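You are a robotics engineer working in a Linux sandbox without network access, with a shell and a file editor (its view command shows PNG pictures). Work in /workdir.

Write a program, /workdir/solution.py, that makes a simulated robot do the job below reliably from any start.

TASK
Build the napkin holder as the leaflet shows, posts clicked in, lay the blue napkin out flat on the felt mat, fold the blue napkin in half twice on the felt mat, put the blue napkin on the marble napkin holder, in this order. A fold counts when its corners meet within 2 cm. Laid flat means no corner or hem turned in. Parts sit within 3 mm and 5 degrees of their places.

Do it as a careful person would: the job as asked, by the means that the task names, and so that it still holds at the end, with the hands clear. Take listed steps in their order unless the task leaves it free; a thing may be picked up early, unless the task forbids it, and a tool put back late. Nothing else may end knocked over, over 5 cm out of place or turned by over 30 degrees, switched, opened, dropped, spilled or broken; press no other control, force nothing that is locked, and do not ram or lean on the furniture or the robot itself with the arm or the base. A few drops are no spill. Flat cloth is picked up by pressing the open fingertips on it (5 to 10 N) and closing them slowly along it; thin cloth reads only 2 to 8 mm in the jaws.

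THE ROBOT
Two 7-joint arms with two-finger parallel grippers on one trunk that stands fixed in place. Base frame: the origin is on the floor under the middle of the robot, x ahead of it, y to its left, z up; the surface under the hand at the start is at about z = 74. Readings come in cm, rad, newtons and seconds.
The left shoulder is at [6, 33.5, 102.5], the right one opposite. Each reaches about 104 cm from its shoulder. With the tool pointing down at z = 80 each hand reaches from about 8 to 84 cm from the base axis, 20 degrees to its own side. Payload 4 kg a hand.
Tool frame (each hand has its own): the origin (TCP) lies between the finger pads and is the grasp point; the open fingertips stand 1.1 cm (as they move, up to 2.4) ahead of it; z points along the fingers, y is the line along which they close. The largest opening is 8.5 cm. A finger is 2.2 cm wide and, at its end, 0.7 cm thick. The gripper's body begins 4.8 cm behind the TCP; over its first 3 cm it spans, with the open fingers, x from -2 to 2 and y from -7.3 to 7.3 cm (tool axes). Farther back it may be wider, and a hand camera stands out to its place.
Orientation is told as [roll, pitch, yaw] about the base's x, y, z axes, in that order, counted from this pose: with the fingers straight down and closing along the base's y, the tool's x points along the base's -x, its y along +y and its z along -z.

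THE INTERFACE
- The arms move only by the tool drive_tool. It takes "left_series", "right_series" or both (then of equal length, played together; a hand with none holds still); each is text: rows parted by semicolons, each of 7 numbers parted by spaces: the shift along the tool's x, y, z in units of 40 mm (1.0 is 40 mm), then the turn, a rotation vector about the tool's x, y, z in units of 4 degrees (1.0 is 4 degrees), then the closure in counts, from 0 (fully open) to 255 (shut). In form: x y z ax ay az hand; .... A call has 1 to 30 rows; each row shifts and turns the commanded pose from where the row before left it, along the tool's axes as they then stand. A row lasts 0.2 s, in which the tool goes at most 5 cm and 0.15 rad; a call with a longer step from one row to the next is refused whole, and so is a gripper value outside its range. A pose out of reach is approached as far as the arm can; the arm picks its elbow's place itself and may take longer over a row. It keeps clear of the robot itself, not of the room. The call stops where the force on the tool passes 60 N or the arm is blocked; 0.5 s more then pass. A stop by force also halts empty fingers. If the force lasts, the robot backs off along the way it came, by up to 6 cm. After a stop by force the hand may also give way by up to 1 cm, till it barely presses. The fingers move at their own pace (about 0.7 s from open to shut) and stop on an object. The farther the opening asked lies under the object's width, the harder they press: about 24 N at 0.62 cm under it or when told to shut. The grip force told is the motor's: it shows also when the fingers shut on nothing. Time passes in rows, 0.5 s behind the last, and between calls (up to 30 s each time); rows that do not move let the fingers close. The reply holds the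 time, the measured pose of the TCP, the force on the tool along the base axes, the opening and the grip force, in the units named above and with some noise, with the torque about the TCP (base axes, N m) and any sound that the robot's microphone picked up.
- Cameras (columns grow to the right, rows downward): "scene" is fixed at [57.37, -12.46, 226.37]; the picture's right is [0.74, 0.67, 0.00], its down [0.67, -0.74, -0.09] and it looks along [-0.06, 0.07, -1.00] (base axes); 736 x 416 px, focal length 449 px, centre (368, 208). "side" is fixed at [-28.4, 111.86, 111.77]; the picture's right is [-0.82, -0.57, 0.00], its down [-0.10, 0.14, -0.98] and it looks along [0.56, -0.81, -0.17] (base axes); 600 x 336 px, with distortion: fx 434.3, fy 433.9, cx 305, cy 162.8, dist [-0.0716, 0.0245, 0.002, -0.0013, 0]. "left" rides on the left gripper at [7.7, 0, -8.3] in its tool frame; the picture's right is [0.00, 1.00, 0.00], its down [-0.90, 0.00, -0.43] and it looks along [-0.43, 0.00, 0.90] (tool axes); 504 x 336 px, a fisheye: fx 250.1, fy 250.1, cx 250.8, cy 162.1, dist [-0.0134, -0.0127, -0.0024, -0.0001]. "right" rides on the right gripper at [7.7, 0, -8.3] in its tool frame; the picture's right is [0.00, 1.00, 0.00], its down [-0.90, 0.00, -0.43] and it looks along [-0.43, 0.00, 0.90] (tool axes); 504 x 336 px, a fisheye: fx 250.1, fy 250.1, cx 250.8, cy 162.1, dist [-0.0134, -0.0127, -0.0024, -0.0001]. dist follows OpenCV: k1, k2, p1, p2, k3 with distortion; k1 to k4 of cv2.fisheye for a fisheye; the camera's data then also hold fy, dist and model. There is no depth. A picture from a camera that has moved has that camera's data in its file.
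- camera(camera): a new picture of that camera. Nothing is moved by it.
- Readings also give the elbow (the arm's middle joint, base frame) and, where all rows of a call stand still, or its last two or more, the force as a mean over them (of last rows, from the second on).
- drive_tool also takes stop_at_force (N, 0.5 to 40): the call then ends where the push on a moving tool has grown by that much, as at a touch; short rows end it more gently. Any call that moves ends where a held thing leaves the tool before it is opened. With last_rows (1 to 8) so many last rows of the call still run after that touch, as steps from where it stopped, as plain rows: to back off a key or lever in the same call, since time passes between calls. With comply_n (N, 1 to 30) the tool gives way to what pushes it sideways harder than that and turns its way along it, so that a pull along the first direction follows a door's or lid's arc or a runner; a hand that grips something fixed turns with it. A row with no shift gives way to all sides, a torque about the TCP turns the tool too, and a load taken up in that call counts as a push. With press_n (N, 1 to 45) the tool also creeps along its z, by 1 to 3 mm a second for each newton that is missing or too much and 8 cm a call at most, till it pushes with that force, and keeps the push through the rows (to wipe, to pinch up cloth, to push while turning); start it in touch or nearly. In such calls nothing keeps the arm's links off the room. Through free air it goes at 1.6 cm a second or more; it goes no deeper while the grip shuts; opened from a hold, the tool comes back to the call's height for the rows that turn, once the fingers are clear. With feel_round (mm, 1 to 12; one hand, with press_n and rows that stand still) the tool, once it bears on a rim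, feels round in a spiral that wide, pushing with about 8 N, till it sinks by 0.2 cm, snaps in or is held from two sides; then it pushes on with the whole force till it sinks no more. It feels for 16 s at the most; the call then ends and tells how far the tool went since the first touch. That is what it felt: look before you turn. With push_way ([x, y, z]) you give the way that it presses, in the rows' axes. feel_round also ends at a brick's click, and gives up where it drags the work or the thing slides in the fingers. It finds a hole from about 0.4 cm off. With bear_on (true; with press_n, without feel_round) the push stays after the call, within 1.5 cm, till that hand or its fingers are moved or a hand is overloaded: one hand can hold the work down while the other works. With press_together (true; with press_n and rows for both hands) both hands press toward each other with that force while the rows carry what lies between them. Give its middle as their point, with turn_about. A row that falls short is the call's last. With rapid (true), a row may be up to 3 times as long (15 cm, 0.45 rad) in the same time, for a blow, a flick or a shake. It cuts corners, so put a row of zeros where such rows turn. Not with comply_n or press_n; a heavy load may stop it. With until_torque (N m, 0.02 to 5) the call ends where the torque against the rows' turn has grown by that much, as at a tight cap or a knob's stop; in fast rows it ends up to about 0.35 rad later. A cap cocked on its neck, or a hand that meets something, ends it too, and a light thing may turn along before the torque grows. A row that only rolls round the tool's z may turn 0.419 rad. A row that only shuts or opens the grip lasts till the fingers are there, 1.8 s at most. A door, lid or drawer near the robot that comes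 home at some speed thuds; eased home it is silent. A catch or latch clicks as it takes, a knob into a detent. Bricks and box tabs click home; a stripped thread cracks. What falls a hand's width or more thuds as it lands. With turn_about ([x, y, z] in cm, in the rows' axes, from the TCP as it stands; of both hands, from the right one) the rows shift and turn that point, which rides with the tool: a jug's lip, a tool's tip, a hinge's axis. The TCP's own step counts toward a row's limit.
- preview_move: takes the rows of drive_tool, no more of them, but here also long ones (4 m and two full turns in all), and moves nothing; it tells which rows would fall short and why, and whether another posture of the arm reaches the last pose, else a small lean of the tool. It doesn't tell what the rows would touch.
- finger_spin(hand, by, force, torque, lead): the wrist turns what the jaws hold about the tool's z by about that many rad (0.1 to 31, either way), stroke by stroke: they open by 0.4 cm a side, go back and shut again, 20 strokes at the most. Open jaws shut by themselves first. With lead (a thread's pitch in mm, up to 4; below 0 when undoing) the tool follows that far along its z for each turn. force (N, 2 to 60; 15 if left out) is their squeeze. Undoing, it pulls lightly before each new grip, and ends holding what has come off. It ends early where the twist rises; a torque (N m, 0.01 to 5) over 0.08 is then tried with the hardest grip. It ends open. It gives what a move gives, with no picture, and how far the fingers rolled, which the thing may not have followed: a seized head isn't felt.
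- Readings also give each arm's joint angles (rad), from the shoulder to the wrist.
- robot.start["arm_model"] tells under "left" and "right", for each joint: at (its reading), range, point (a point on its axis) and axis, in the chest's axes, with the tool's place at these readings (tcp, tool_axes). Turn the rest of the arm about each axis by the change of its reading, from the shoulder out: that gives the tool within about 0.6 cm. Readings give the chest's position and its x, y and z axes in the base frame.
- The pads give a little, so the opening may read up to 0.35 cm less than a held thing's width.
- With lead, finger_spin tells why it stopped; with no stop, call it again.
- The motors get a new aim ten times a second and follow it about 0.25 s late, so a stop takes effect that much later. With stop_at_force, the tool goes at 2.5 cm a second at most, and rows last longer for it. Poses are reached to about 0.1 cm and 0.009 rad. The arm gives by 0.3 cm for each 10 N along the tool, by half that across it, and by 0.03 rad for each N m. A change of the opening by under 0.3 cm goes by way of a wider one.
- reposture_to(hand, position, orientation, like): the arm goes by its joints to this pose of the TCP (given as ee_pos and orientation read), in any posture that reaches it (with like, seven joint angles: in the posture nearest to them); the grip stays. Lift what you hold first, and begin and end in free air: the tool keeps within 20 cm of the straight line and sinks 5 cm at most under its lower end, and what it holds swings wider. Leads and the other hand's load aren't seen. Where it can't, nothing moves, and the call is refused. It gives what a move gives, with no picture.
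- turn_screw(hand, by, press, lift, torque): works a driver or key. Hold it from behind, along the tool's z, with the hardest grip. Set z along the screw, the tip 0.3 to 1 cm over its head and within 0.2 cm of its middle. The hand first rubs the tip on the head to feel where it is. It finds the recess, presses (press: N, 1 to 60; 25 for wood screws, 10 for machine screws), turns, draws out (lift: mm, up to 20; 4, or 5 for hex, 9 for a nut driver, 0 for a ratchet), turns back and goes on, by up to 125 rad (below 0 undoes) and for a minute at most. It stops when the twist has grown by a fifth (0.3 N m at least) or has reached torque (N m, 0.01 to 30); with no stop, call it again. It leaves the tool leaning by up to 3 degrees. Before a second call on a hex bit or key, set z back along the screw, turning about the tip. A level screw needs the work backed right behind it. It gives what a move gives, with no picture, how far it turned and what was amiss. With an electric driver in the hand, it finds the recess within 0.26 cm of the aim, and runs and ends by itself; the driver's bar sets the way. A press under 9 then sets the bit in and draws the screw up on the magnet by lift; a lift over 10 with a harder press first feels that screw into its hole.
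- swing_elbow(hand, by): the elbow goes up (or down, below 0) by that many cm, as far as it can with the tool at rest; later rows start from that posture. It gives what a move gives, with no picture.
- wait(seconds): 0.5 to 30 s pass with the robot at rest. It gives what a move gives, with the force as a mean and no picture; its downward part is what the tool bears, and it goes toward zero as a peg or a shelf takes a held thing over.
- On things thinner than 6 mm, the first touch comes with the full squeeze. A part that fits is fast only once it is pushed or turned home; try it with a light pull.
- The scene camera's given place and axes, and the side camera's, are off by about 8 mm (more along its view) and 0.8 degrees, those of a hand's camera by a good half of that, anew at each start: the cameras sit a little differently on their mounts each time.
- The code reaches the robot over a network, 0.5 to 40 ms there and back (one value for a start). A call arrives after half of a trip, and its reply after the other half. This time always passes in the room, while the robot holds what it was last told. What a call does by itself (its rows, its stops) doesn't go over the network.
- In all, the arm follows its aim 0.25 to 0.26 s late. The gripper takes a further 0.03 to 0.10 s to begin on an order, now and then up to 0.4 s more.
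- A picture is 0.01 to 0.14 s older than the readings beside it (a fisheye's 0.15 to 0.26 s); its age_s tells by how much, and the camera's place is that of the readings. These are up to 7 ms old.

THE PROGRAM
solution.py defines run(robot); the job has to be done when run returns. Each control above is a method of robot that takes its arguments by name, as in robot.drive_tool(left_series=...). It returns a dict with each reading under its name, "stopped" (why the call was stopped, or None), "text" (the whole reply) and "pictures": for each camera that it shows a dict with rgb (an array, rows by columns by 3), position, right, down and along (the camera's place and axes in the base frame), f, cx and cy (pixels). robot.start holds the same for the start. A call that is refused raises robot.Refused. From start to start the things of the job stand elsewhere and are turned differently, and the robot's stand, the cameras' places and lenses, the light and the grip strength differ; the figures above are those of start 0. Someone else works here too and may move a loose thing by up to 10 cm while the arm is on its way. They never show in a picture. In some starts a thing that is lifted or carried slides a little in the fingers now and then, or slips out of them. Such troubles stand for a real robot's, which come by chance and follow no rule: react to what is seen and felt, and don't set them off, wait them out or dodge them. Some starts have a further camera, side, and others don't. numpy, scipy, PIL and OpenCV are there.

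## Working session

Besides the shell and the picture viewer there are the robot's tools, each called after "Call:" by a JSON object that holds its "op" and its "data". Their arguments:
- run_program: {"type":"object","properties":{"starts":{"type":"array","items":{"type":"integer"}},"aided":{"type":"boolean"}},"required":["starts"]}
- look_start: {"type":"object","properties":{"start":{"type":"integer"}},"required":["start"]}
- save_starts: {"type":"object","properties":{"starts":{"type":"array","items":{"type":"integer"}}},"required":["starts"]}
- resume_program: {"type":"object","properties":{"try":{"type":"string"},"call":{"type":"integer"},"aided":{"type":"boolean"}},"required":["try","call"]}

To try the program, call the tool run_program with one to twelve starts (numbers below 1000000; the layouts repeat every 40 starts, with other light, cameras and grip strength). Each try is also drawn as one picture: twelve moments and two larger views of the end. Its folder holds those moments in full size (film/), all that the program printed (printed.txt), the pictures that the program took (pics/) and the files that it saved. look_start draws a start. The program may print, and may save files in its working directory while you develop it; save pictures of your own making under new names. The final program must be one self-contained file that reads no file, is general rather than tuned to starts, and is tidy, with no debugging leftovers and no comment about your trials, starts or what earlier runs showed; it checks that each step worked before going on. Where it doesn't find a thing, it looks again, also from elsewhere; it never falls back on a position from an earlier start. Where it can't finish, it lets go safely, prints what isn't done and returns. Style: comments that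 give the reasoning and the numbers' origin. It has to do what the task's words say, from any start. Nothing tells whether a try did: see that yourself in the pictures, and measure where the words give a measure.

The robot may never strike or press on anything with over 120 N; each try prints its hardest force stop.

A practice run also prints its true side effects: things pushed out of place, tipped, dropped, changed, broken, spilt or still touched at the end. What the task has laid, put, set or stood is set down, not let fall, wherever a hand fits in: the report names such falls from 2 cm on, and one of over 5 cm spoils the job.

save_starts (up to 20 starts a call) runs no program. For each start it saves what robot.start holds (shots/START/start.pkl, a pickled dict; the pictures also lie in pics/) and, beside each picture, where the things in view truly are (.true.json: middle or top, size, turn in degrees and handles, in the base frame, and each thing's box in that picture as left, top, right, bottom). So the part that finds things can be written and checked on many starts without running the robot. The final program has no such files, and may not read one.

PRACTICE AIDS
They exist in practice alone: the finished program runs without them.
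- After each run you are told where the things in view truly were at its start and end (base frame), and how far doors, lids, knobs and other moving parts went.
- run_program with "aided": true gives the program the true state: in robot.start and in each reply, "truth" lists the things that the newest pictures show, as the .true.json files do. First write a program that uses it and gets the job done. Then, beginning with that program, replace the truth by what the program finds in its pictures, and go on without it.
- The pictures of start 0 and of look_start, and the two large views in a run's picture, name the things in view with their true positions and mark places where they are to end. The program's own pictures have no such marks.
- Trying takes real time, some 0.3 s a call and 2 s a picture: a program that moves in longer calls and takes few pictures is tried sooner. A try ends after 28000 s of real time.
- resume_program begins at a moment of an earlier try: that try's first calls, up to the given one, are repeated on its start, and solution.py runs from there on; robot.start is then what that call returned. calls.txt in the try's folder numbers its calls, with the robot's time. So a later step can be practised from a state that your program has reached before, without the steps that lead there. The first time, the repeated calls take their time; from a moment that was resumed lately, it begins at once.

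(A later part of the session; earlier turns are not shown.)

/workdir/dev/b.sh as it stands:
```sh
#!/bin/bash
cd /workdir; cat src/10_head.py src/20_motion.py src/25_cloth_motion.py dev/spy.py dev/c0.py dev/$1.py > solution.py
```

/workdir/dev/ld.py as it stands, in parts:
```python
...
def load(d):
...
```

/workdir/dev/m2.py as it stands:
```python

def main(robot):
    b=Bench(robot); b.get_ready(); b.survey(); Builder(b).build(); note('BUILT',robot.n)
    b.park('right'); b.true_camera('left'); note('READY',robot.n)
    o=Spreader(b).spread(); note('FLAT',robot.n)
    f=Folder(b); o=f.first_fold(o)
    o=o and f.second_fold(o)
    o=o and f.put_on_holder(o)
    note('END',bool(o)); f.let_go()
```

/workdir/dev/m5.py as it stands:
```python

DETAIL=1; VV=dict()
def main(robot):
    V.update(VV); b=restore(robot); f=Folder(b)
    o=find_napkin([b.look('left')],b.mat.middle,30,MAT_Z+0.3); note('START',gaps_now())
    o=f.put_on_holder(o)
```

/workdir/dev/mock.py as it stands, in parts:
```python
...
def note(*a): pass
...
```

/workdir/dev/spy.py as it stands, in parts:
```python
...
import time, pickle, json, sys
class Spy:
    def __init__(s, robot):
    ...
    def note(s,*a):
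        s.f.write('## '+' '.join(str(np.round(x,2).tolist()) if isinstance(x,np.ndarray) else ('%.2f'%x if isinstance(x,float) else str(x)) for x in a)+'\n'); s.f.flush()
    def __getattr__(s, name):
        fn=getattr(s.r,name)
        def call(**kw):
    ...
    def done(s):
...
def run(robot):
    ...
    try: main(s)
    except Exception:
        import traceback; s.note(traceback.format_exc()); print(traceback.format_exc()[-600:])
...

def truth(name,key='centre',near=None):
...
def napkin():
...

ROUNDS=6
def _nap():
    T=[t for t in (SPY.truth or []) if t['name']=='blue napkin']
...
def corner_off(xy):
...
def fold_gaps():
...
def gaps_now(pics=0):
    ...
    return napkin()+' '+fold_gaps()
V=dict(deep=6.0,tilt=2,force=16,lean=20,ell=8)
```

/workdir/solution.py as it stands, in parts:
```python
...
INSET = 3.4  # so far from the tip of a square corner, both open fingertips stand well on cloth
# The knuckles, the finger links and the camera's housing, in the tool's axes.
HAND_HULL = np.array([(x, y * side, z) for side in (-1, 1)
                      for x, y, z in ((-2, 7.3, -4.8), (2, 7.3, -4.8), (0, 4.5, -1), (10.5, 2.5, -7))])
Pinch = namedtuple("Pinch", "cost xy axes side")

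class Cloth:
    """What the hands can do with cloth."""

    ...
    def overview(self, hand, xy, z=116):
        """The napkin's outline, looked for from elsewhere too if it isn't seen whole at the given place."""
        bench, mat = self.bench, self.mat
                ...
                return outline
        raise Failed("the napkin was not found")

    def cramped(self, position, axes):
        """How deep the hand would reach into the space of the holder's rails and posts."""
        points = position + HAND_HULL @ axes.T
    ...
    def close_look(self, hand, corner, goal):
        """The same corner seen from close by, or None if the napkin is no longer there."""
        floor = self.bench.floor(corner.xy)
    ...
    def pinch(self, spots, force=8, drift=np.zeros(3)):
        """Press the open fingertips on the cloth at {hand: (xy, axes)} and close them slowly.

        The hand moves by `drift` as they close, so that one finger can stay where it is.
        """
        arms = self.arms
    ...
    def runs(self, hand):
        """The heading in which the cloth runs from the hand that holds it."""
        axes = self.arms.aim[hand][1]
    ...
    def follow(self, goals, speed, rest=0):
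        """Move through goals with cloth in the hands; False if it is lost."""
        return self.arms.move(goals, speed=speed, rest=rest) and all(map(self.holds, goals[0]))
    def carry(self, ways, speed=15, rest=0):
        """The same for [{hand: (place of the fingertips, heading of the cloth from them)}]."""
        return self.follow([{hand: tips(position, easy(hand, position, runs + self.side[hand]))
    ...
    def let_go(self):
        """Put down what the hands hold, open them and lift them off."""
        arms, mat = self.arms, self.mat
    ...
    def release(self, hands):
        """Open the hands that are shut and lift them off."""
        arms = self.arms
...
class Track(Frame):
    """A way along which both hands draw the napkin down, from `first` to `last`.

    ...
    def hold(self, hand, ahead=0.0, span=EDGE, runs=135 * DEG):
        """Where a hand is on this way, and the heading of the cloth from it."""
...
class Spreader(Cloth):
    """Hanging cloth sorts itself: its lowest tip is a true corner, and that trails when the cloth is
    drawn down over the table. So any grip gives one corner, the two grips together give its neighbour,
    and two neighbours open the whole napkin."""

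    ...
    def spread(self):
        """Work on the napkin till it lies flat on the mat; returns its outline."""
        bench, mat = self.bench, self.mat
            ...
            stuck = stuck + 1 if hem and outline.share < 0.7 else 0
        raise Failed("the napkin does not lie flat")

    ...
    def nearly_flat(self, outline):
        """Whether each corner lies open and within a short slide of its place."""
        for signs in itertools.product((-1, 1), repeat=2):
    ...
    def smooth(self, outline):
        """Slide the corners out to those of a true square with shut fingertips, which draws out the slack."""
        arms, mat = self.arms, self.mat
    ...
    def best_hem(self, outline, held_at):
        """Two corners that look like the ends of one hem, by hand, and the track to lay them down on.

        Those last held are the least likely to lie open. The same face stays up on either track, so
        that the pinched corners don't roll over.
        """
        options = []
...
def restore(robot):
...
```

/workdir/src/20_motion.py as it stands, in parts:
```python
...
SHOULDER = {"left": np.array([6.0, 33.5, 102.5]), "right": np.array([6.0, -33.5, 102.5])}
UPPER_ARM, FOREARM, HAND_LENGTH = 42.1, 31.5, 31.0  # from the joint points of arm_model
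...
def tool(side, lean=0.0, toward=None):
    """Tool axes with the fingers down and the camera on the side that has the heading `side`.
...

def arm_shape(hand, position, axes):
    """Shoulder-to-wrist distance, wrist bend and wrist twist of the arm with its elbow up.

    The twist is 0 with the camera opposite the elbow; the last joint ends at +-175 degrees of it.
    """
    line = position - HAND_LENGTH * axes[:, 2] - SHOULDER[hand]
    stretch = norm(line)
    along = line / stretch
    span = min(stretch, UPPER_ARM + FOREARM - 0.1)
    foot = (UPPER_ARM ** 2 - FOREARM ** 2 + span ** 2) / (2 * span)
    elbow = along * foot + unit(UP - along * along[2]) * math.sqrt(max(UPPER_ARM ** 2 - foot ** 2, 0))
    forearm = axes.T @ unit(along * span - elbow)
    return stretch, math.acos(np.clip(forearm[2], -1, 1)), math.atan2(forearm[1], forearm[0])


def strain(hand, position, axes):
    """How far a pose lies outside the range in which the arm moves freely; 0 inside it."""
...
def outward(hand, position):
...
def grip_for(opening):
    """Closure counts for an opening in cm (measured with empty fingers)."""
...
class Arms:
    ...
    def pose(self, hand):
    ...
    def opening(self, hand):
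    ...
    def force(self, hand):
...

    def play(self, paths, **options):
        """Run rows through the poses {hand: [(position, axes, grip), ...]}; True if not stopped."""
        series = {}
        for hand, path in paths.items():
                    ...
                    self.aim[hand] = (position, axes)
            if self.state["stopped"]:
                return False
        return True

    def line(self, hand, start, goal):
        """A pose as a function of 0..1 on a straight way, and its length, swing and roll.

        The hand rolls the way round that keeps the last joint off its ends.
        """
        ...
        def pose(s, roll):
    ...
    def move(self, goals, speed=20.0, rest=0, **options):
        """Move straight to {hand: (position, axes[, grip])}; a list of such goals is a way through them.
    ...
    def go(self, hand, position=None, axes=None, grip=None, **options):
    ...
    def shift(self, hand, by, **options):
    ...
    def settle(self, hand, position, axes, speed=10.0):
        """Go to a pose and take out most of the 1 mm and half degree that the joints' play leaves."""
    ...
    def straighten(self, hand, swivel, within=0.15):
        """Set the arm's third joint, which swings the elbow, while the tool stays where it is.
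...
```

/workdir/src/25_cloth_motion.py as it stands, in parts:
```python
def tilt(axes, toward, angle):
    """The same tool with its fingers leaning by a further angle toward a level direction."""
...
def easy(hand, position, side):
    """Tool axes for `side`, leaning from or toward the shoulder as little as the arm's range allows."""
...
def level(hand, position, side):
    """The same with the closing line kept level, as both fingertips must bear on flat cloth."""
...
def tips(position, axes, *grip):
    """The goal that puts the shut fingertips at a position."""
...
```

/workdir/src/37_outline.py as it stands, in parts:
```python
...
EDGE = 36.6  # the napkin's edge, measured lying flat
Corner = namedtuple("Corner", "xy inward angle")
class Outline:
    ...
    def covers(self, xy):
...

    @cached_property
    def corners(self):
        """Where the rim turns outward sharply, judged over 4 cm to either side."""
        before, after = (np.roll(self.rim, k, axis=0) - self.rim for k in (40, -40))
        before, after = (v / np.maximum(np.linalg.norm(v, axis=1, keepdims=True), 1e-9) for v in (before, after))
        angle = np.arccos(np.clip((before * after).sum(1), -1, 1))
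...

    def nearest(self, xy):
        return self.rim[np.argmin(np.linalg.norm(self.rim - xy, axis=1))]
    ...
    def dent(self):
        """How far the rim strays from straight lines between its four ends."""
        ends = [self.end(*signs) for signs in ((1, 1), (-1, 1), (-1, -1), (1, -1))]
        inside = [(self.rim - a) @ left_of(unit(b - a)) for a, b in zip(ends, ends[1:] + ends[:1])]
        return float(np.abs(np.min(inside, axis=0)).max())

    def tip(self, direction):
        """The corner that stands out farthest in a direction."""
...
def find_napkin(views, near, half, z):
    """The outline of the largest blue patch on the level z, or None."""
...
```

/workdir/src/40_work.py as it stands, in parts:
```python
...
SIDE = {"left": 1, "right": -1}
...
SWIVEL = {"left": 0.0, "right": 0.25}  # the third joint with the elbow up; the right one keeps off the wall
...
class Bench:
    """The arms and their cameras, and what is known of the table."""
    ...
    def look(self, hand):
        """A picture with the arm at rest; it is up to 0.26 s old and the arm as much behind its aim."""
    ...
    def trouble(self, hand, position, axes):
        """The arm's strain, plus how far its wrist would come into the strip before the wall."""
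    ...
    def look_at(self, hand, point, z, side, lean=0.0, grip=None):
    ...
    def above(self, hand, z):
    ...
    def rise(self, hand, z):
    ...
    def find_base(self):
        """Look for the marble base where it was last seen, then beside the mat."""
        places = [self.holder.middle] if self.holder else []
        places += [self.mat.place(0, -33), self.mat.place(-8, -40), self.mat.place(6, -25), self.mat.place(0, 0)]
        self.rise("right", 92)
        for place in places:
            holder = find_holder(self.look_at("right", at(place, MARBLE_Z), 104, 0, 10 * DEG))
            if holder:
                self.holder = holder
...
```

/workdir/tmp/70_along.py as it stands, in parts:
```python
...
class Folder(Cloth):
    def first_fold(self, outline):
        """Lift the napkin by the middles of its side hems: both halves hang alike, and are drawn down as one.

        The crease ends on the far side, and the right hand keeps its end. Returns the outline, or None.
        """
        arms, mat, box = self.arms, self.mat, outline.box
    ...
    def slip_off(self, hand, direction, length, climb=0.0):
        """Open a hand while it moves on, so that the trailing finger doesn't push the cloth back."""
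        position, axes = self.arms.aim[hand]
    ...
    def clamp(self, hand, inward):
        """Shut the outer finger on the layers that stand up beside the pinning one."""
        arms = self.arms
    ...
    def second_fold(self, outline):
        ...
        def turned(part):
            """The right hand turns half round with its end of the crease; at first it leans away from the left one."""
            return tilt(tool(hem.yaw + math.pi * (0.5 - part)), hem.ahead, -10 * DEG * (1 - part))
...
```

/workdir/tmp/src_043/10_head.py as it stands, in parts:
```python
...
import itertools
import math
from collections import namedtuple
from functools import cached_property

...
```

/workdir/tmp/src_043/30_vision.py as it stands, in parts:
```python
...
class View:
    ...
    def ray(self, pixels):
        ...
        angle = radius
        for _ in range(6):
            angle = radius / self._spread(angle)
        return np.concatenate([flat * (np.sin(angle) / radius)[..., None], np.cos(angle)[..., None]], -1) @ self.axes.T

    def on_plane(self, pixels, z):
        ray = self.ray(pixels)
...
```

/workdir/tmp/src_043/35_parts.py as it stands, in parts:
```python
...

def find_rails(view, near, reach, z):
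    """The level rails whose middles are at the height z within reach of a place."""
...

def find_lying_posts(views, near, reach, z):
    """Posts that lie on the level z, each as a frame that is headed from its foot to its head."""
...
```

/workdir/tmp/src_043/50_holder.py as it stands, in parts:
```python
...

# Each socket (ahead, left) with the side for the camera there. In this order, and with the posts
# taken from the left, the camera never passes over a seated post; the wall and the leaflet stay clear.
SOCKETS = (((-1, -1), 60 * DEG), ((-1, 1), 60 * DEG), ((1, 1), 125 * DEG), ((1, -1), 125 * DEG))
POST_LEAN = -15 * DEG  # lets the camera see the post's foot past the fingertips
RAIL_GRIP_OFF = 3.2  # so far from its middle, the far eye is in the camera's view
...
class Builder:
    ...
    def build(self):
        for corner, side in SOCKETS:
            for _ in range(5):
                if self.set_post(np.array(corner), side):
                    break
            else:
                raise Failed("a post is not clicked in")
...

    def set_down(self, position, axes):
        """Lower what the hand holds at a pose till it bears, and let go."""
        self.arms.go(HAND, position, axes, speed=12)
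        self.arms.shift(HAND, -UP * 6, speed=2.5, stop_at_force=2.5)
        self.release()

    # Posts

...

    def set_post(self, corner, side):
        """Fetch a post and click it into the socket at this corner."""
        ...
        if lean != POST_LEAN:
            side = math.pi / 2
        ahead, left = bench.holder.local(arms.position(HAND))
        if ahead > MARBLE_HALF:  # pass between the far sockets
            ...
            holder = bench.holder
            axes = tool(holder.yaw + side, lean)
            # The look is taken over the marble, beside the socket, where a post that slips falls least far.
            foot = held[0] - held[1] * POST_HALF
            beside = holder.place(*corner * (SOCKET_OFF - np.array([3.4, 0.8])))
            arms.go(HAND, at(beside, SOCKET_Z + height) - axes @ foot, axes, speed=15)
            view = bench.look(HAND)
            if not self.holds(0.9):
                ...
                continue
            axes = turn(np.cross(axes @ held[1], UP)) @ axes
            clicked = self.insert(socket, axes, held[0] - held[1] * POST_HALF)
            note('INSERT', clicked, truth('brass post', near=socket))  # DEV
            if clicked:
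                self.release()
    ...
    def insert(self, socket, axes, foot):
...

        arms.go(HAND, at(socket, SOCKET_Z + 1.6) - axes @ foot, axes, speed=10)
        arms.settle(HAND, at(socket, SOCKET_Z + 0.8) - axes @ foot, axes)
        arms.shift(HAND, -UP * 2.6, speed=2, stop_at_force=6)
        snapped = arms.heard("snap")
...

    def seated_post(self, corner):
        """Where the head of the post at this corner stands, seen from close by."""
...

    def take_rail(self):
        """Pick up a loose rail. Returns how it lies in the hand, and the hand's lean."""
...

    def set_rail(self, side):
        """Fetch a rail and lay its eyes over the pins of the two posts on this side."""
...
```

View /workdir/tmp/a.png

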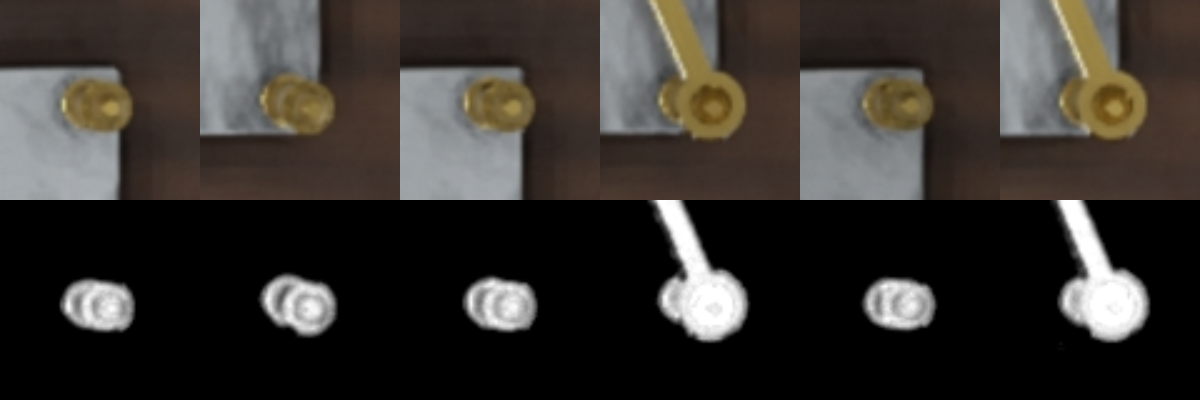

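```bash
cd /workdir && cp -r src tmp/src_064 && python - <<'E'
import re
def sub(path, old, new, count=1):
    s=open(path).read()
    assert s.count(old)>=1, (path, old[:60])
    open(path,'w').write(s.replace(old,new,count))
sub('src/10_head.py','import math\n','import math\nimport re\n')
# ---- motion
sub('src/20_motion.py','''def arm_shape(hand, position, axes):
    """Shoulder-to-wrist distance, wrist bend and wrist twist of the arm with its elbow up.

    The twist is 0 with the camera opposite the elbow; the last joint ends at +-175 degrees of it.
    """
    line = position - HAND_LENGTH * axes[:, 2] - SHOULDER[hand]
    stretch = norm(line)
    along = line / stretch
    span = min(stretch, UPPER_ARM + FOREARM - 0.1)
    foot = (UPPER_ARM ** 2 - FOREARM ** 2 + span ** 2) / (2 * span)
    elbow = along * foot + unit(UP - along * along[2]) * math.sqrt(max(UPPER_ARM ** 2 - foot ** 2, 0))
    forearm = axes.T @ unit(along * span - elbow)
    return stretch, math.acos(np.clip(forearm[2], -1, 1)), math.atan2(forearm[1], forearm[0])
''','''def elbow_and_wrist(hand, position, axes):
    """Where they are for a pose of the tool, with the elbow up."""
    wrist = position - HAND_LENGTH * axes[:, 2]
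    along, span = unit(wrist - SHOULDER[hand]), min(norm(wrist - SHOULDER[hand]), UPPER_ARM + FOREARM - 0.1)
    foot = (UPPER_ARM ** 2 - FOREARM ** 2 + span ** 2) / (2 * span)
    height = math.sqrt(max(UPPER_ARM ** 2 - foot ** 2, 0))
    return SHOULDER[hand] + along * foot + unit(UP - along * along[2]) * height, wrist


def arm_shape(hand, position, axes):
    """Shoulder-to-wrist distance, wrist bend and wrist twist.

    The twist is 0 with the camera opposite the elbow; the last joint ends at +-175 degrees of it.
    """
    elbow, wrist = elbow_and_wrist(hand, position, axes)
    forearm = axes.T @ unit(wrist - elbow)
    return norm(wrist - SHOULDER[hand]), math.acos(np.clip(forearm[2], -1, 1)), math.atan2(forearm[1], forearm[0])


def crowding(poses):
    """By how much the middle lines of the forearms and hands come nearer than 20 cm; at 14 they balk."""
    lines = []
    for hand, (position, axes) in poses.items():
        elbow, wrist = elbow_and_wrist(hand, position, axes)
        lines.append(np.r_[np.linspace(elbow, wrist, 8), np.linspace(wrist, position, 8)])
    return max(0.0, 20 - np.linalg.norm(lines[0][:, None] - lines[1], axis=2).min())
''')
sub('src/20_motion.py','''    def play(self, paths, **options):
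        """Run rows through the poses {hand: [(position, axes, grip), ...]}; True if not stopped."""
''','''    def play(self, paths, still_held=None, **options):
        """Run rows through the poses {hand: [(position, axes, grip), ...]}; True if not stopped.

        Cloth that settles in the jaws can pass for a lost load. The rows go on if `still_held` says so.
        """
''')
sub('src/20_motion.py','''            if self.state["stopped"]:
                return False
        return True
''','''            if self.state["stopped"]:
                lost = re.search(r"in row (\\d+).*left the tool", self.state["text"])
                if not (lost and still_held and still_held()):
                    return False
                row = first + int(lost.group(1)) - 1
                return self.play({hand: path[row:] for hand, path in paths.items()}, still_held if row else None, **options)
        return True
''')
# ---- parts
sub('src/35_parts.py','''def find_rails(view''','''def find_seated_post(view, near, reach):
    """From above, a post's head runs together with its socket, so both are fitted as one."""
    def score(xy):
        return agreement(view, socket_shape(xy) + post_shape(at(xy, POST_SEATED_Z)))

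    fits = [best_fit(score, xy, (0.2, 0.2)) for xy in [near] + find_standing_posts([view], near, reach, POST_SEATED_Z)]
    xy, value = max(fits, key=lambda fit: fit[1])
    return xy if value > 0.5 and norm(xy - near) < reach else None


def find_rails(view''')
sub('src/35_parts.py','''def find_lying_posts(''','''def find_leaning_rails(views, near, reach):
    """Rails at any height and slope, from two views: each as its middle and its direction."""
    def along(v):
        return at(way(v[3]) * math.cos(v[4]), math.sin(v[4]))

    def score(v):
        return np.mean([agreement(view, rail_shape(v[:3], along(v))) for view in views])

    grid, guesses, rails = Grid(near, reach + 14, 0.25), [], []
    for z in np.arange(76.0, 84.6, 0.7):
        for bar in bars(grid, brass_from_above(views[:1], grid, z), 23.0, 1.0, 2, 0.3):
            guesses += [np.array([*bar.middle, z, bar.yaw, slope]) for slope in np.arange(-16, 17, 4) * DEG]
    guesses.sort(key=score, reverse=True)
    for _ in range(3):
        if guesses:
            v, value = best_fit(score, guesses[0], (0.4, 0.4, 0.4, 0.03, 0.04))
            guesses = [guess for guess in guesses[1:] if norm(guess[:2] - v[:2]) > 5]
            if value > 0.5 and norm(v[:2] - near) < reach:
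                rails.append((v[:3], along(v)))
    return rails


def find_lying_posts(''')
# ---- bench
sub('src/40_work.py','''        """Look for the marble base where it was last seen, then beside the mat."""
''','''        """Look for the marble base where it was last seen, then beside the mat.

        Once the rails are on, they hide the sockets and show the place themselves.
        """
''')
sub('src/40_work.py','''            holder = find_holder(self.look_at("right", at(place, MARBLE_Z), 104, 0, 10 * DEG))
''','''            view = self.look_at("right", at(place, MARBLE_Z), 104, 0, 10 * DEG, 0)
            holder = find_railed_holder(view, place) or find_holder(view)
''')
sub('src/35_parts.py','''def find_leaning_rails(''','''def find_railed_holder(view, near):
    """The marble base from two rails that lie side by side at the height of their seats."""
    for a, b in itertools.combinations(find_rails(view, near, 26, RAIL_SEATED_Z), 2):
        ahead, left = a.local(b.middle)
        if abs(ahead) < 0.8 and abs(abs(left) - 2 * SOCKET_OFF) < 0.6 and abs(wrap(a.yaw - b.yaw, math.pi)) < 2 * DEG:
            return Frame((a.middle + b.middle) / 2, wrap(a.yaw + wrap(b.yaw - a.yaw, math.pi) / 2, math.pi))
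    return None


def find_leaning_rails(''')
# ---- builder
p='src/50_holder.py'
sub(p,'''# Each socket (ahead, left) with the side for the camera there. In this order, and with the posts
# taken from the left, the camera never passes over a seated post; the wall and the leaflet stay clear.
SOCKETS = (((-1, -1), 60 * DEG), ((-1, 1), 60 * DEG), ((1, 1), 125 * DEG), ((1, -1), 125 * DEG))
''','''# Each socket (ahead, left), the camera's side for a look at it, and its side while the post goes in.
# In this order the camera never comes down on a seated post; the wall and the leaflet stay clear.
SOCKETS = (((-1, -1), -55 * DEG, 60 * DEG), ((-1, 1), 60 * DEG, 60 * DEG),
           ((1, 1), 125 * DEG, 125 * DEG), ((1, -1), 35 * DEG, 125 * DEG))
''')
sub(p,'''        for corner, side in SOCKETS:
            for _ in range(5):
                if self.set_post(np.array(corner), side):
                    break
''','''        for corner, look_side, side in SOCKETS:
            for _ in range(6):
                if self.set_post(np.array(corner), look_side, side):
                    break
''')
sub(p,'''            for _ in range(5):
                if self.set_rail(side):
                    break
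            else:''','''            for _ in range(6):
                if self.set_rail(side) and self.rail_shows(side):
                    break
                self.clear_posts()
            else:''')
sub(p,'def set_post(self, corner, side):','def set_post(self, corner, look_side, side):')
sub(p,'''            side = math.pi / 2
        ahead''','''            look_side = side = math.pi / 2
        ahead''')
sub(p,'''            axes = tool(holder.yaw + side, lean)
            # The look is taken over the marble, beside the socket, where a post that slips falls least far.
            foot = held[0] - held[1] * POST_HALF
            beside = holder.place(*corner * (SOCKET_OFF - np.array([3.4, 0.8])))
            arms.go(HAND, at(beside, SOCKET_Z + height) - axes @ foot, axes, speed=15)
''','''            axes = tool(holder.yaw + look_side, lean)
            # The sockets are 5 cm from the table's edges, so the look is taken from well inside them.
            foot = held[0] - held[1] * POST_HALF
            beside = holder.place(*corner * ((5.0, 5.0) if lean == POST_LEAN else (4.0, 9.0)))
            arms.go(HAND, at(beside, SOCKET_Z + height) - axes @ foot, axes, speed=15)
''')
sub(p,'''            axes = turn(np.cross(axes @ held[1], UP)) @ axes
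            clicked = self.insert(socket, axes, held[0] - held[1] * POST_HALF)
            note('INSERT', clicked, truth('brass post', near=socket))  # DEV
''','''            axes, foot = tool(holder.yaw + side, lean), held[0] - held[1] * POST_HALF
            axes = turn(np.cross(axes @ held[1], UP)) @ axes
            clicked = arms.go(HAND, at(beside, SOCKET_Z + 1.2) - axes @ foot, axes) and self.insert(socket, axes, foot)
            note('INSERT', clicked, truth('brass post', near=socket))  # DEV
''')
sub(p,'''                return True
            arms.shift(HAND, UP * 2.8, speed=5)
''','''                return True
            if not self.holds(0.9):
                self.release()
                return False
            arms.shift(HAND, UP * 2.8, speed=5)
''')
sub(p,'''        arms.go(HAND, at(socket, SOCKET_Z + 1.6) - axes @ foot, axes, speed=10)
        arms.settle(HAND, at(socket, SOCKET_Z + 0.8) - axes @ foot, axes)
''','''        if not (arms.settle(HAND, at(socket, SOCKET_Z + 0.8) - axes @ foot, axes, speed=7) and self.holds(0.9)):
            return False
''')
s=open(p).read()
a=s.index('    def seated_post(self'); b=s.index('    def take_rail(self')
s=s[:a]+'''    def seated_posts(self, side):
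        """Where the near and the far post on this side stand, seen from close by."""
        bench = self.bench
        for z in (90, 94, 90):
            places = [bench.holder.place(ahead * SOCKET_OFF, side * SOCKET_OFF) for ahead in (-1, 1)]
            found = [find_seated_post(bench.look_at(HAND, at(xy, 82), z, bench.holder.yaw), xy, 2.0) for xy in places]
            note('HEADS', found[0], found[1], [truth('brass post', near=xy) for xy in places])  # DEV
            if all(xy is not None for xy in found) and abs(norm(found[1] - found[0]) - 2 * SOCKET_OFF) < 0.5:
                return found
            bench.find_base()
        raise Failed("a post is missing from its socket")

'''+s[b:]
a=s.index('    def set_rail(self')
s=s[:a]+'''    def lay_aside(self, roll=0.0):
        """Put the held rail on the mat. One that stands on edge topples flat from a roll of over 30 degrees."""
        arms, mat = self.arms, self.bench.mat
        view = self.bench.look_at(HAND, at(mat.middle, MAT_Z), 102, mat.yaw, 10 * DEG)
        others = [mat.local(rail.middle)[1] for rail in find_rails(view, mat.middle, 26, MAT_Z + 0.5)]
        xy = mat.place(0, max((-12, -4, 4, 12), key=lambda left: min([abs(left - y) for y in others] + [12])))
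        axes = tilt(tool(mat.yaw), -mat.left, roll)
        arms.go(HAND, at(xy, 88), axes)
        self.set_down(at(xy, 81), axes)

    def set_rail(self, side):
        """Fetch a rail and lay its eyes over the pins of the two posts on this side."""
        bench, arms = self.bench, self.arms
        near, far = self.seated_posts(side)
        held, lean = self.take_rail()
        if held is None:
            return False
        arms.go(HAND, at(arms.aim[HAND][0], 85) - UP * (axes_of(arms) @ held[0])[2], speed=12)
        if arms.opening(HAND) > 0.92:  # the bar is 0.8 cm wide and 1 cm high
            self.lay_aside(40 * DEG)
            return False
        along = unit(far - near)
        axes = tool(heading(along), lean)
        beside = (near + far) / 2 - left_of(along) * side * 3.5
        for nudge in ((0, 0), (0.25, 0), (-0.25, 0), (0, 0.25), (0, -0.25)):
            if not (self.holds(0.5) and arms.go(HAND, at(beside, 85) - axes @ held[0], axes, speed=15)):
                break
            view = bench.look(HAND)
            held = self.holds(0.5) and find_in_hand(view, rail_shape, *held, np.arange(-2.4, 2.5, 0.4))
            note('HELD', held and (arms.position(HAND) + arms.pose(HAND)[1] @ held[0]), held and held[1], truth('brass rail', near=arms.position(HAND)))  # DEV
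            again = find_seated_post(view, far, 2.0)
            note('FAR', again, far)  # DEV
            if not held or again is None or norm(again - far) > 0.7:  # the base has been moved
                break
            middle = Frame((near + far) / 2, heading(along)).place(*nudge)
            axes = turn(np.cross(axes @ held[1], at(along, 0))) @ axes
            if not (arms.go(HAND, at(middle, 85) - axes @ held[0], axes, speed=10)
                    and arms.settle(HAND, at(middle, RAIL_SEATED_Z + 2.1) - axes @ held[0], axes)):
                break
            arms.shift(HAND, -UP * 2.8, speed=2, stop_at_force=8)
            height = (arms.position(HAND) + axes @ held[0])[2] - RAIL_SEATED_Z
            note('ON', height, truth('brass rail', near=middle))  # DEV
            if abs(height) < 0.35 and self.holds(0.5):
                self.release(92)
                return True
            arms.shift(HAND, UP * (2.9 - height), speed=5)
        if self.holds(0.5):
            self.lay_aside()
        else:
            self.release(92)
        return False

    def sits(self, middle, along):
        """The side on whose posts a rail at this place sits, or 0."""
        holder = self.bench.holder
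        ahead, left = holder.local(middle)
        seated = (math.hypot(ahead, abs(left) - SOCKET_OFF) < 0.8 and abs(middle[2] - RAIL_SEATED_Z) < 0.5
                  and norm(np.cross(along, at(holder.ahead, 0))) < 2 * DEG)
        return int(np.sign(left)) if seated else 0

    def rails_over_base(self):
        holder = self.bench.holder
        views = [self.bench.look_at(HAND, at(holder.place(0, left), 80), 102, holder.yaw + side * DEG, 10 * DEG, 0)
                 for left, side in ((0, 0), (4, 80))]
        rails = find_leaning_rails(views, holder.middle, 22)
        note('OVER', [(np.round(m, 2).tolist(), np.round(a, 2).tolist()) for m, a in rails], truth('brass rail'))  # DEV
        return rails

    def rail_shows(self, side):
        return any(self.sits(*rail) == side for rail in self.rails_over_base())

    def clear_posts(self):
        """Take away a rail that has fallen on the posts or leans on one."""
        arms = self.arms
        self.bench.find_base()
        for middle, along in self.rails_over_base():
            if not self.sits(middle, along) and middle[2] > MARBLE_Z + 1.2:
                axes = tool(wrap(heading(along), math.pi))
                arms.go(HAND, at(middle, 92), axes, grip_for(3.5))
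                arms.go(HAND, middle + UP * 4.5, speed=10)
                if arms.go(HAND, middle + UP * 1.4, speed=2.5, stop_at_force=4):
                    arms.go(HAND, grip=255, rest=1)
                if self.holds(0.5) and arms.go(HAND, at(middle, middle[2] + 4.5), speed=2.5, stop_at_force=8):
                    self.bench.rise(HAND, 92)
                    self.lay_aside()
                else:
                    self.release(92)
'''
s=s.replace("(axes_of(arms) @ held[0])","(arms.aim[HAND][1] @ held[0])")
open(p,'w').write(s)
E
grep -n "def tip_ahead" -A4 src/30_vision.py; sed -n 83,99p src/30_vision.py; cat dev/mock.py | head -50
```

```text
9:def tip_ahead(opening):
10-    """How far the fingertips stand ahead of the TCP (felt by touching the table)."""
11-    return float(np.interp(opening, [0.0, 3.0, 4.5, 6.5, 8.5], [2.45, 2.45, 2.25, 1.8, 1.1]))
12-
13-
    def _clear_pixels(self):
        """The pixels inside the lens's circle that the hand's own fingers leave free."""
        clear = np.zeros(self.rgb.shape[:2], np.uint8)
        cv2.circle(clear, tuple(int(c) for c in self.centre), int(0.99 * self.focal[0]), 1, -1)
        gap, tip = self.opening / 2, tip_ahead(self.opening)
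        pad = [(1.3, gap - 0.15, tip + 0.2), (1.3, gap + 1.0, tip + 0.2), (1.3, gap + 1.9, tip - 1.8),
               (1.3, gap - 0.15, tip - 4.0), (1.3, gap + 2.1, tip - 4.0)]
        links = [(1.9, gap - 0.3, tip - 3.4), (1.9, gap + 3.0, tip - 3.2), (2.0, 7.4, tip - 5.0),
                 (2.0, 7.4, -8.5), (2.0, 0.6, -8.5)]
        for part in (pad, links):
            for side in (-1, 1):
                corners = np.array([(x * front, y * side, z) for x, y, z in part for front in (-1, 1)])
                pixels = self.project(self.pose[0] + corners @ self.pose[1].T)
                cv2.fillConvexPoly(clear, cv2.convexHull(np.round(pixels).astype(np.int32)), 0)
        clear[-16:] = 0  # the gripper's body
        return clear

# kinematic dry run of the cloth code
import sys,glob,pickle
sys.path.insert(0,'/workdir')
for f in sorted(glob.glob('/workdir/src/[1-8]*.py')): exec(open(f).read())
def note(*a): pass
napkin=gaps_now=corner_off=fold_gaps=lambda *a:''
ROUNDS=3
class Mock:
    class Refused(Exception): pass
    n=0
    def __init__(s,pos):
        s.P={h:(np.array(pos[h],float),tool(0)) for h in HANDS}; s.o={h:8.5 for h in HANDS}; s.start=s.st(); s.worst={}; s.tag=''
    def st(s):
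        d=dict(stopped=None,text='')
        for h in HANDS:
            p,R=s.P[h]; d[h+'_ee_pos']=p.tolist(); d[h+'_orientation']=Rotation.from_matrix(R@FINGERS_DOWN).as_euler('xyz').tolist()
            d[h+'_opening']=s.o[h]; d[h+'_ft_force']=[0,0,0]; d[h+'_joint angles']=[0,0,SWIVEL[h],0,0,0,arm_shape(h,p,R)[2]*(1 if h=='right' else -1)]
        return d
    def wait(s,seconds): return s.st()
    def drive_tool(s,**k):
        f=sys._getframe(1)
        while f.f_code.co_name not in('first_fold','second_fold','put_on_holder','smooth','unravel','lay_by_hem','<module>'): f=f.f_back
        tag='%s:%d'%(f.f_code.co_name,f.f_lineno)+' '+'<'.join([x.name for x in __import__('traceback').extract_stack()[-7:-3]])
        for h in HANDS:
            if h+'_series' not in k: continue
            for row in k[h+'_series'].split(';'):
                v=np.array(row.split(),float); p,R=s.P[h]
                assert norm(v[:3])*4<=5 and norm(v[3:6])*4*DEG<=0.15,(tag,row)
                q=p+R@v[:3]*4; R2=R@turn(v[3:6]*4*DEG)
                if 'stop_at_force' in k and (q+2.45*R2[:,2])[2]<74.55: q=p
                s.P[h]=(q,R2); s.o[h]=max(0.2,np.interp(v[6],[0,120,200,240,255],[8.5,4.52,1.8,.4,0]))
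                w=(strain(h,q,R2),C.cramped(q,R2)); a=arm_shape(h,q,R2)
                if w[0]>2.5 or 0.3<w[1]<5:
                    if sum(w)>sum(s.worst.get((tag,h),[0,0])[:2]): s.worst[(tag,h)]=[round(x,1) for x in (*w,a[0],a[1]/DEG,a[2]/DEG,*q,math.acos(min(1,-R2[2,2]))/DEG)]
        return s.st()
def rect(mid,size):
    g=Grid(mid,30,0.15); m=np.all(np.abs(g.points()-mid)<np.array(size)/2,axis=-1); return Outline(g,m,m&False)
for m in ((47.8,2),(47.8,-13),(62.8,2),(62.8,-13)):
    m=np.array(m); R=Mock(PARKED); b=Bench(R); b.mat=Frame(m); b.holder=Frame(m+(-4.3,-37))
    b.look=lambda h:None
    C=Folder(b); cr=max(60-m[0],1.5)
    seq=[rect(m+(cr-9.1,0),(18.2,36.6)),rect(m+(cr-9.1,9),(18.3,18.3)),rect(b.holder.middle,(18.3,18.3))]
    find_napkin=lambda *a:seq.pop(0)
    o=C.first_fold(rect(m,(36.6,36.6))); o=C.second_fold(o); o=C.put_on_holder(o); assert o
    b.park('right'); S=Spreader(b); sq=rect(m,(36,36)); find_napkin=lambda *a:sq
    assert S.nearly_flat(sq); S.is_flat(sq); S.smooth(sq); b.park('right')
    for k in range(4):
        cs=sorted(sq.corners,key=lambda c:heading(c.xy-m)); assert S.lay_by_hem(*S.best_hem(sq,[cs[k].xy,cs[(k+1)%4].xy])); S.let_go(); b.park('right'); b.park('left')
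    S.unravel(sq); S.let_go()
    print(m); [print('  ',k,[float(x) for x in v]) for k,v in R.worst.items()]
```

```bash
cd /workdir && python - <<'E'
def sub(path, old, new, count=1):
    s=open(path).read()
    assert s.count(old)>=1, (path, old[:60])
    open(path,'w').write(s.replace(old,new,count))
p='src/50_holder.py'
sub(p,'''    def set_down(self, position, axes):
        """Lower what the hand holds at a pose till it bears, and let go."""
        self.arms.go(HAND, position, axes, speed=12)
        self.arms.shift(HAND, -UP * 6, speed=2.5, stop_at_force=2.5)
''','''    def set_down(self, position, axes):
        """Lower what the hand holds at a pose till it bears, and let go."""
        self.arms.go(HAND, position, axes, speed=12)
        self.arms.shift(HAND, -UP * 6, speed=2.5, stop_at_force=2.5)
        if abs(axes[2, 1]) > 0.2:  # room for the lower finger to open
            self.arms.shift(HAND, UP * 1.2 * abs(axes[2, 1]))
''')
sub(p,"tilt(tool(mat.yaw), -mat.left, roll)","tilt(tool(mat.yaw), mat.left, roll)")
E
cat > src/60_spread.py <<'E'


# ---------------------------------------------------------------------------------------------
# Handling the napkin
# ---------------------------------------------------------------------------------------------

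PINCH = 3.6  # opening from which flat cloth buckles up into a ridge that the jaws can hold
# A corner is pinched so that this ridge runs along one hem and out through the other, where it is free
# to rise. The middle between the fingers keeps so far from these hems that both stand wholly on cloth.
FROM_HEM, FROM_SIDE = 2.9, 1.5
# The knuckles, the finger links and the camera's housing, in the tool's axes.
HAND_HULL = np.array([(x, y * side, z) for side in (-1, 1)
                      for x, y, z in ((-2, 7.3, -4.8), (2, 7.3, -4.8), (0, 4.5, -1), (10.5, 2.5, -7))])
Pinch = namedtuple("Pinch", "cost xy axes side")
# Where a corner is to go, the heading of the cloth from it there, and the side (1 is left) of the
# corner's middle line on which the hem lies that is to be held.
Goal = namedtuple("Goal", "xy runs hem")


class Cloth:
    """What the hands can do with cloth."""

    def __init__(self, bench):
        self.bench, self.arms, self.mat = bench, bench.arms, bench.mat
        self.side = {}  # for each hand that is shut on cloth: its camera's side, counted from the way the cloth runs

    def holds(self, hand):
        """Cloth reads 0.8 mm or more, empty jaws under 0.3 mm."""
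        return hand in self.side and 0.045 < self.arms.opening(hand) < 1.6

    def holds_firmly(self, hand):
        """A ridge that reaches well up between the pads reads 1.5 mm or more."""
        return self.holds(hand) and self.arms.opening(hand) > 0.145

    def overview(self, hand, xy, z=116):
        """The napkin's outline, looked for from elsewhere too if it isn't seen whole at the given place."""
        bench, mat = self.bench, self.mat
        bench.rise(hand, 88)
        self.arms.straighten(hand, SWIVEL[hand], 0.6)
        for place in (xy, mat.place(2, 25 if hand == "left" else -5), mat.place(8, 5)):
            views = [bench.look_at(hand, at(place, MAT_Z), z, mat.yaw, 20 * DEG, 0)]
            outline = find_napkin(views, mat.place(2, 3), (32, 54), MAT_Z + 0.2)
            if outline and len(outline.cut):
                views.append(bench.look_at(hand, at((place + outline.cut.mean(0)) / 2, MAT_Z), z, mat.yaw, 20 * DEG))
                outline = find_napkin(views, mat.place(2, 3), (32, 54), MAT_Z + 0.2)
            if outline and outline.share > 0.08:
                note('OUTLINE', outline.share, mat.local(outline.box.middle), outline.size, outline.box.yaw / DEG, outline.dent, [round(c.angle / DEG) for c in outline.corners], napkin())  # DEV
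                return outline
        raise Failed("the napkin was not found")

    def cramped(self, position, axes):
        """How deep the hand would reach into the space of the holder's rails and posts."""
        points = position + HAND_HULL @ axes.T
        depth = np.c_[SOCKET_OFF + 1.6 - np.abs(self.bench.holder.local(points)), RAIL_SEATED_Z + 2 - points[:, 2]]
        return max(0.0, depth.min(1).max())

    def pinch_pose(self, hand, corner, goal, deeper=0.0):
        """Where and how to pinch a corner.

        Where the arm's range or the holder forbid the best pose, the ridge runs along the other hem or askew.
        """
        turning = wrap(goal.runs - heading(corner.inward)) - outward(hand, goal.xy) + outward(hand, corner.xy)
        narrowing = (FROM_HEM + PINCH / 2) / math.tan(np.clip(corner.angle, 60 * DEG, 90 * DEG))
        options = []
        for hem, half, askew in itertools.product((1, -1), (0, math.pi), (0, 20 * DEG, -20 * DEG)):
            along = heading(corner.inward) + hem * corner.angle / 2
            xy = Frame(corner.xy, along).place(FROM_SIDE + narrowing + deeper + abs(askew), -hem * (FROM_HEM + deeper))
            side = along + half + askew
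            pose = tips(at(xy, MAT_Z), level(hand, at(xy, MAT_Z), side))
            wound = wrap(side - outward(hand, xy))
            cost = (self.bench.trouble(hand, *pose) + 5 * self.cramped(*pose) + 3 * abs(askew) + 0.05 * half
                    + 1.5 * (hem != goal.hem) + 4 * max(0, max(abs(wound), abs(wound + turning)) - 140 * DEG)
                    + 5 * (not self.is_level_under(xy, side)))
            options.append(Pinch(cost, xy, pose[1], hem * 45 * DEG + half + askew))
        return min(options, key=lambda option: option.cost)

    def is_level_under(self, xy, side):
        """Whether both fingers stand on one level there: a finger jams on the mat's edge."""
        spots = [Frame(xy, side).place(a, b) for a in (-0.9, 0.9) for b in (-2.3, 2.3)]
        return len({self.bench.floor(spot) for spot in spots}) == 1

    def close_look(self, hand, corner, goal):
        """The same corner seen from close by, or None if the napkin is no longer there."""
        floor = self.bench.floor(corner.xy)
        side = heading(self.pinch_pose(hand, corner, goal).axes[:, 0])
        self.bench.rise(hand, 86)
        view = self.bench.look_at(hand, at(corner.xy + corner.inward, floor), 88, side, 10 * DEG, 0)
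        outline = find_napkin([view], corner.xy, 10, floor + 0.25)
        if outline is None:
            return None
        near = [other for other in outline.corners if norm(other.xy - corner.xy) < 2.5]
        if near:
            return min(near, key=lambda other: norm(other.xy - corner.xy))
        return corner if outline.covers(corner.xy + corner.inward * 2)[0] else None

    def land(self, spots, opening, force):
        """Bring the fingertips down on {hand: (xy, axes)} till each feels a force."""
        floors = {hand: self.bench.floor(xy) for hand, (xy, _) in spots.items()}
        for hand in spots:
            self.bench.rise(hand, floors[hand] + 6)
        for height, speed in ((6.0, 20), (1.6, 10)):
            self.arms.move({hand: (at(xy, floors[hand] + height) - tip_ahead(opening) * axes[:, 2], axes, grip_for(opening))
                            for hand, (xy, axes) in spots.items()}, speed=speed)
        for hand in spots:
            self.arms.shift(hand, -UP * 2.8, speed=3, stop_at_force=force)

    def pinch(self, spots, force=8, drift=np.zeros(3)):
        """Press the open fingertips on the cloth at {hand: (xy, axes)} and close them slowly.

        The hand moves by `drift` as they close, so that one finger can stay where it is.
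        """
        arms = self.arms
        self.land(spots, PINCH, 3)
        steps = np.r_[0, 0, np.linspace(0, 1, 9), 1]  # smaller steps would go by way of wider openings
        arms.play({hand: [(arms.aim[hand][0] + drift * k, arms.aim[hand][1], grip_for(PINCH * (1 - k))) for k in steps]
                   for hand in spots}, press_n=force)
        arms.move({hand: (arms.position(hand) + UP * 0.3, None) for hand in spots}, rest=2)
        note('PINCHED', {hand[0]: arms.opening(hand) for hand in spots})  # DEV

    def unpinch(self, hands, slide=0.0):
        """Undo pinches: bear on the cloth and open, so that the outer finger spreads the ridge toward the hem.

        The inner finger stays where it is, or follows by `slide` and draws the cloth behind it straight.
        """
        arms, paths = self.arms, {}
        for hand in hands:
            arms.shift(hand, -UP * 2.0, speed=3, stop_at_force=2)
        for hand in hands:
            position, axes = arms.aim[hand]
            closing = at(unit(axes[:2, 1]), 0)
            out = closing * np.clip(-2 * closing[:2] @ way(self.runs(hand)), -1, 1)
            paths[hand] = [(position + out * (2.1 + slide) * k, axes, grip_for(4.2 * k)) for k in np.r_[0, np.linspace(0, 1, 10), 1]]
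            del self.side[hand]
        arms.play(paths, lambda: True, press_n=4)
        self.lift_off(hands)

    def take_corners(self, corners, goals):
        """Pinch {hand: corner}, again and deeper where the jaws get no firm hold. True if all hold cloth."""
        for deeper in (0.0, 0.4, 1.0):
            loose, spots = [hand for hand in corners if not self.holds_firmly(hand)], {}
            if deeper:
                self.unpinch(loose)
            for hand in loose:
                corner = self.close_look(hand, corners[hand], goals[hand])
                note('CORNER', hand, corner and (corner.xy.round(1).tolist(), round(heading(corner.inward) / DEG), round(corner.angle / DEG)), corner and corner_off(corner.xy))  # DEV
                if corner is None:
                    return False
                cost, xy, axes, self.side[hand] = self.pinch_pose(hand, corner, goals[hand], deeper)
                note('POSE', cost, round(self.side[hand] / DEG), goals[hand].hem)  # DEV
                spots[hand] = (xy, axes)
                self.arms.go(hand, *tips(at(xy, 84), axes, grip_for(PINCH)))
            self.pinch(spots)
            if all(map(self.holds_firmly, corners)):
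                break
        return all(map(self.holds, corners))

    def fingertips(self, hand):
        position, axes = self.arms.pose(hand)
        return position + 2.45 * axes[:, 2]

    def runs(self, hand):
        """The heading in which the cloth runs from the hand that holds it."""
        axes = self.arms.aim[hand][1]
        upright = turn(unit(np.cross(axes[:, 2], -UP)) * math.acos(np.clip(-axes[2, 2], -1, 1))) @ axes
        return heading(upright[:, 0]) - self.side[hand]

    def span(self):
        return norm((self.fingertips("left") - self.fingertips("right"))[:2])

    def follow(self, goals, speed, rest=0):
        """Move through goals with cloth in the hands; False if it is lost."""
        def held():
            return all(map(self.holds, goals[0]))

        return held() and self.arms.move(goals, speed=speed, rest=rest, still_held=held) and held()

    def carry(self, ways, speed=15, rest=0, lean=easy):
        """The same for [{hand: (place of the fingertips, heading of the cloth from them)}]."""
        return self.follow([{hand: tips(position, lean(hand, position, runs + self.side[hand]))
                             for hand, (position, runs) in goal.items()} for goal in ways], speed, rest)

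    def let_go(self):
        """Put down what the hands hold, open them and lift them off."""
        arms, mat = self.arms, self.mat
        hanging = [hand for hand in HANDS if self.holds(hand) and self.fingertips(hand)[2] > MAT_Z + 3]
        if len(hanging) == 1:
            hand, other = hanging[0], HANDS[hanging[0] == "left"]
            self.release([other])
            self.bench.park(other)
            self.draw_out(hand)
        elif hanging:
            middle = (self.fingertips("left") + self.fingertips("right")) / 2
            back = mat.place(*np.clip(mat.local(middle), (-5, 0), (5, 20))) - middle[:2]
            arms.move([{hand: (arms.aim[hand][0] + at(back, down), None) for hand in HANDS}
                       for down in (0, MAT_Z + 3 - middle[2])], speed=12)
        self.release(HANDS)

    def draw_out(self, hand):
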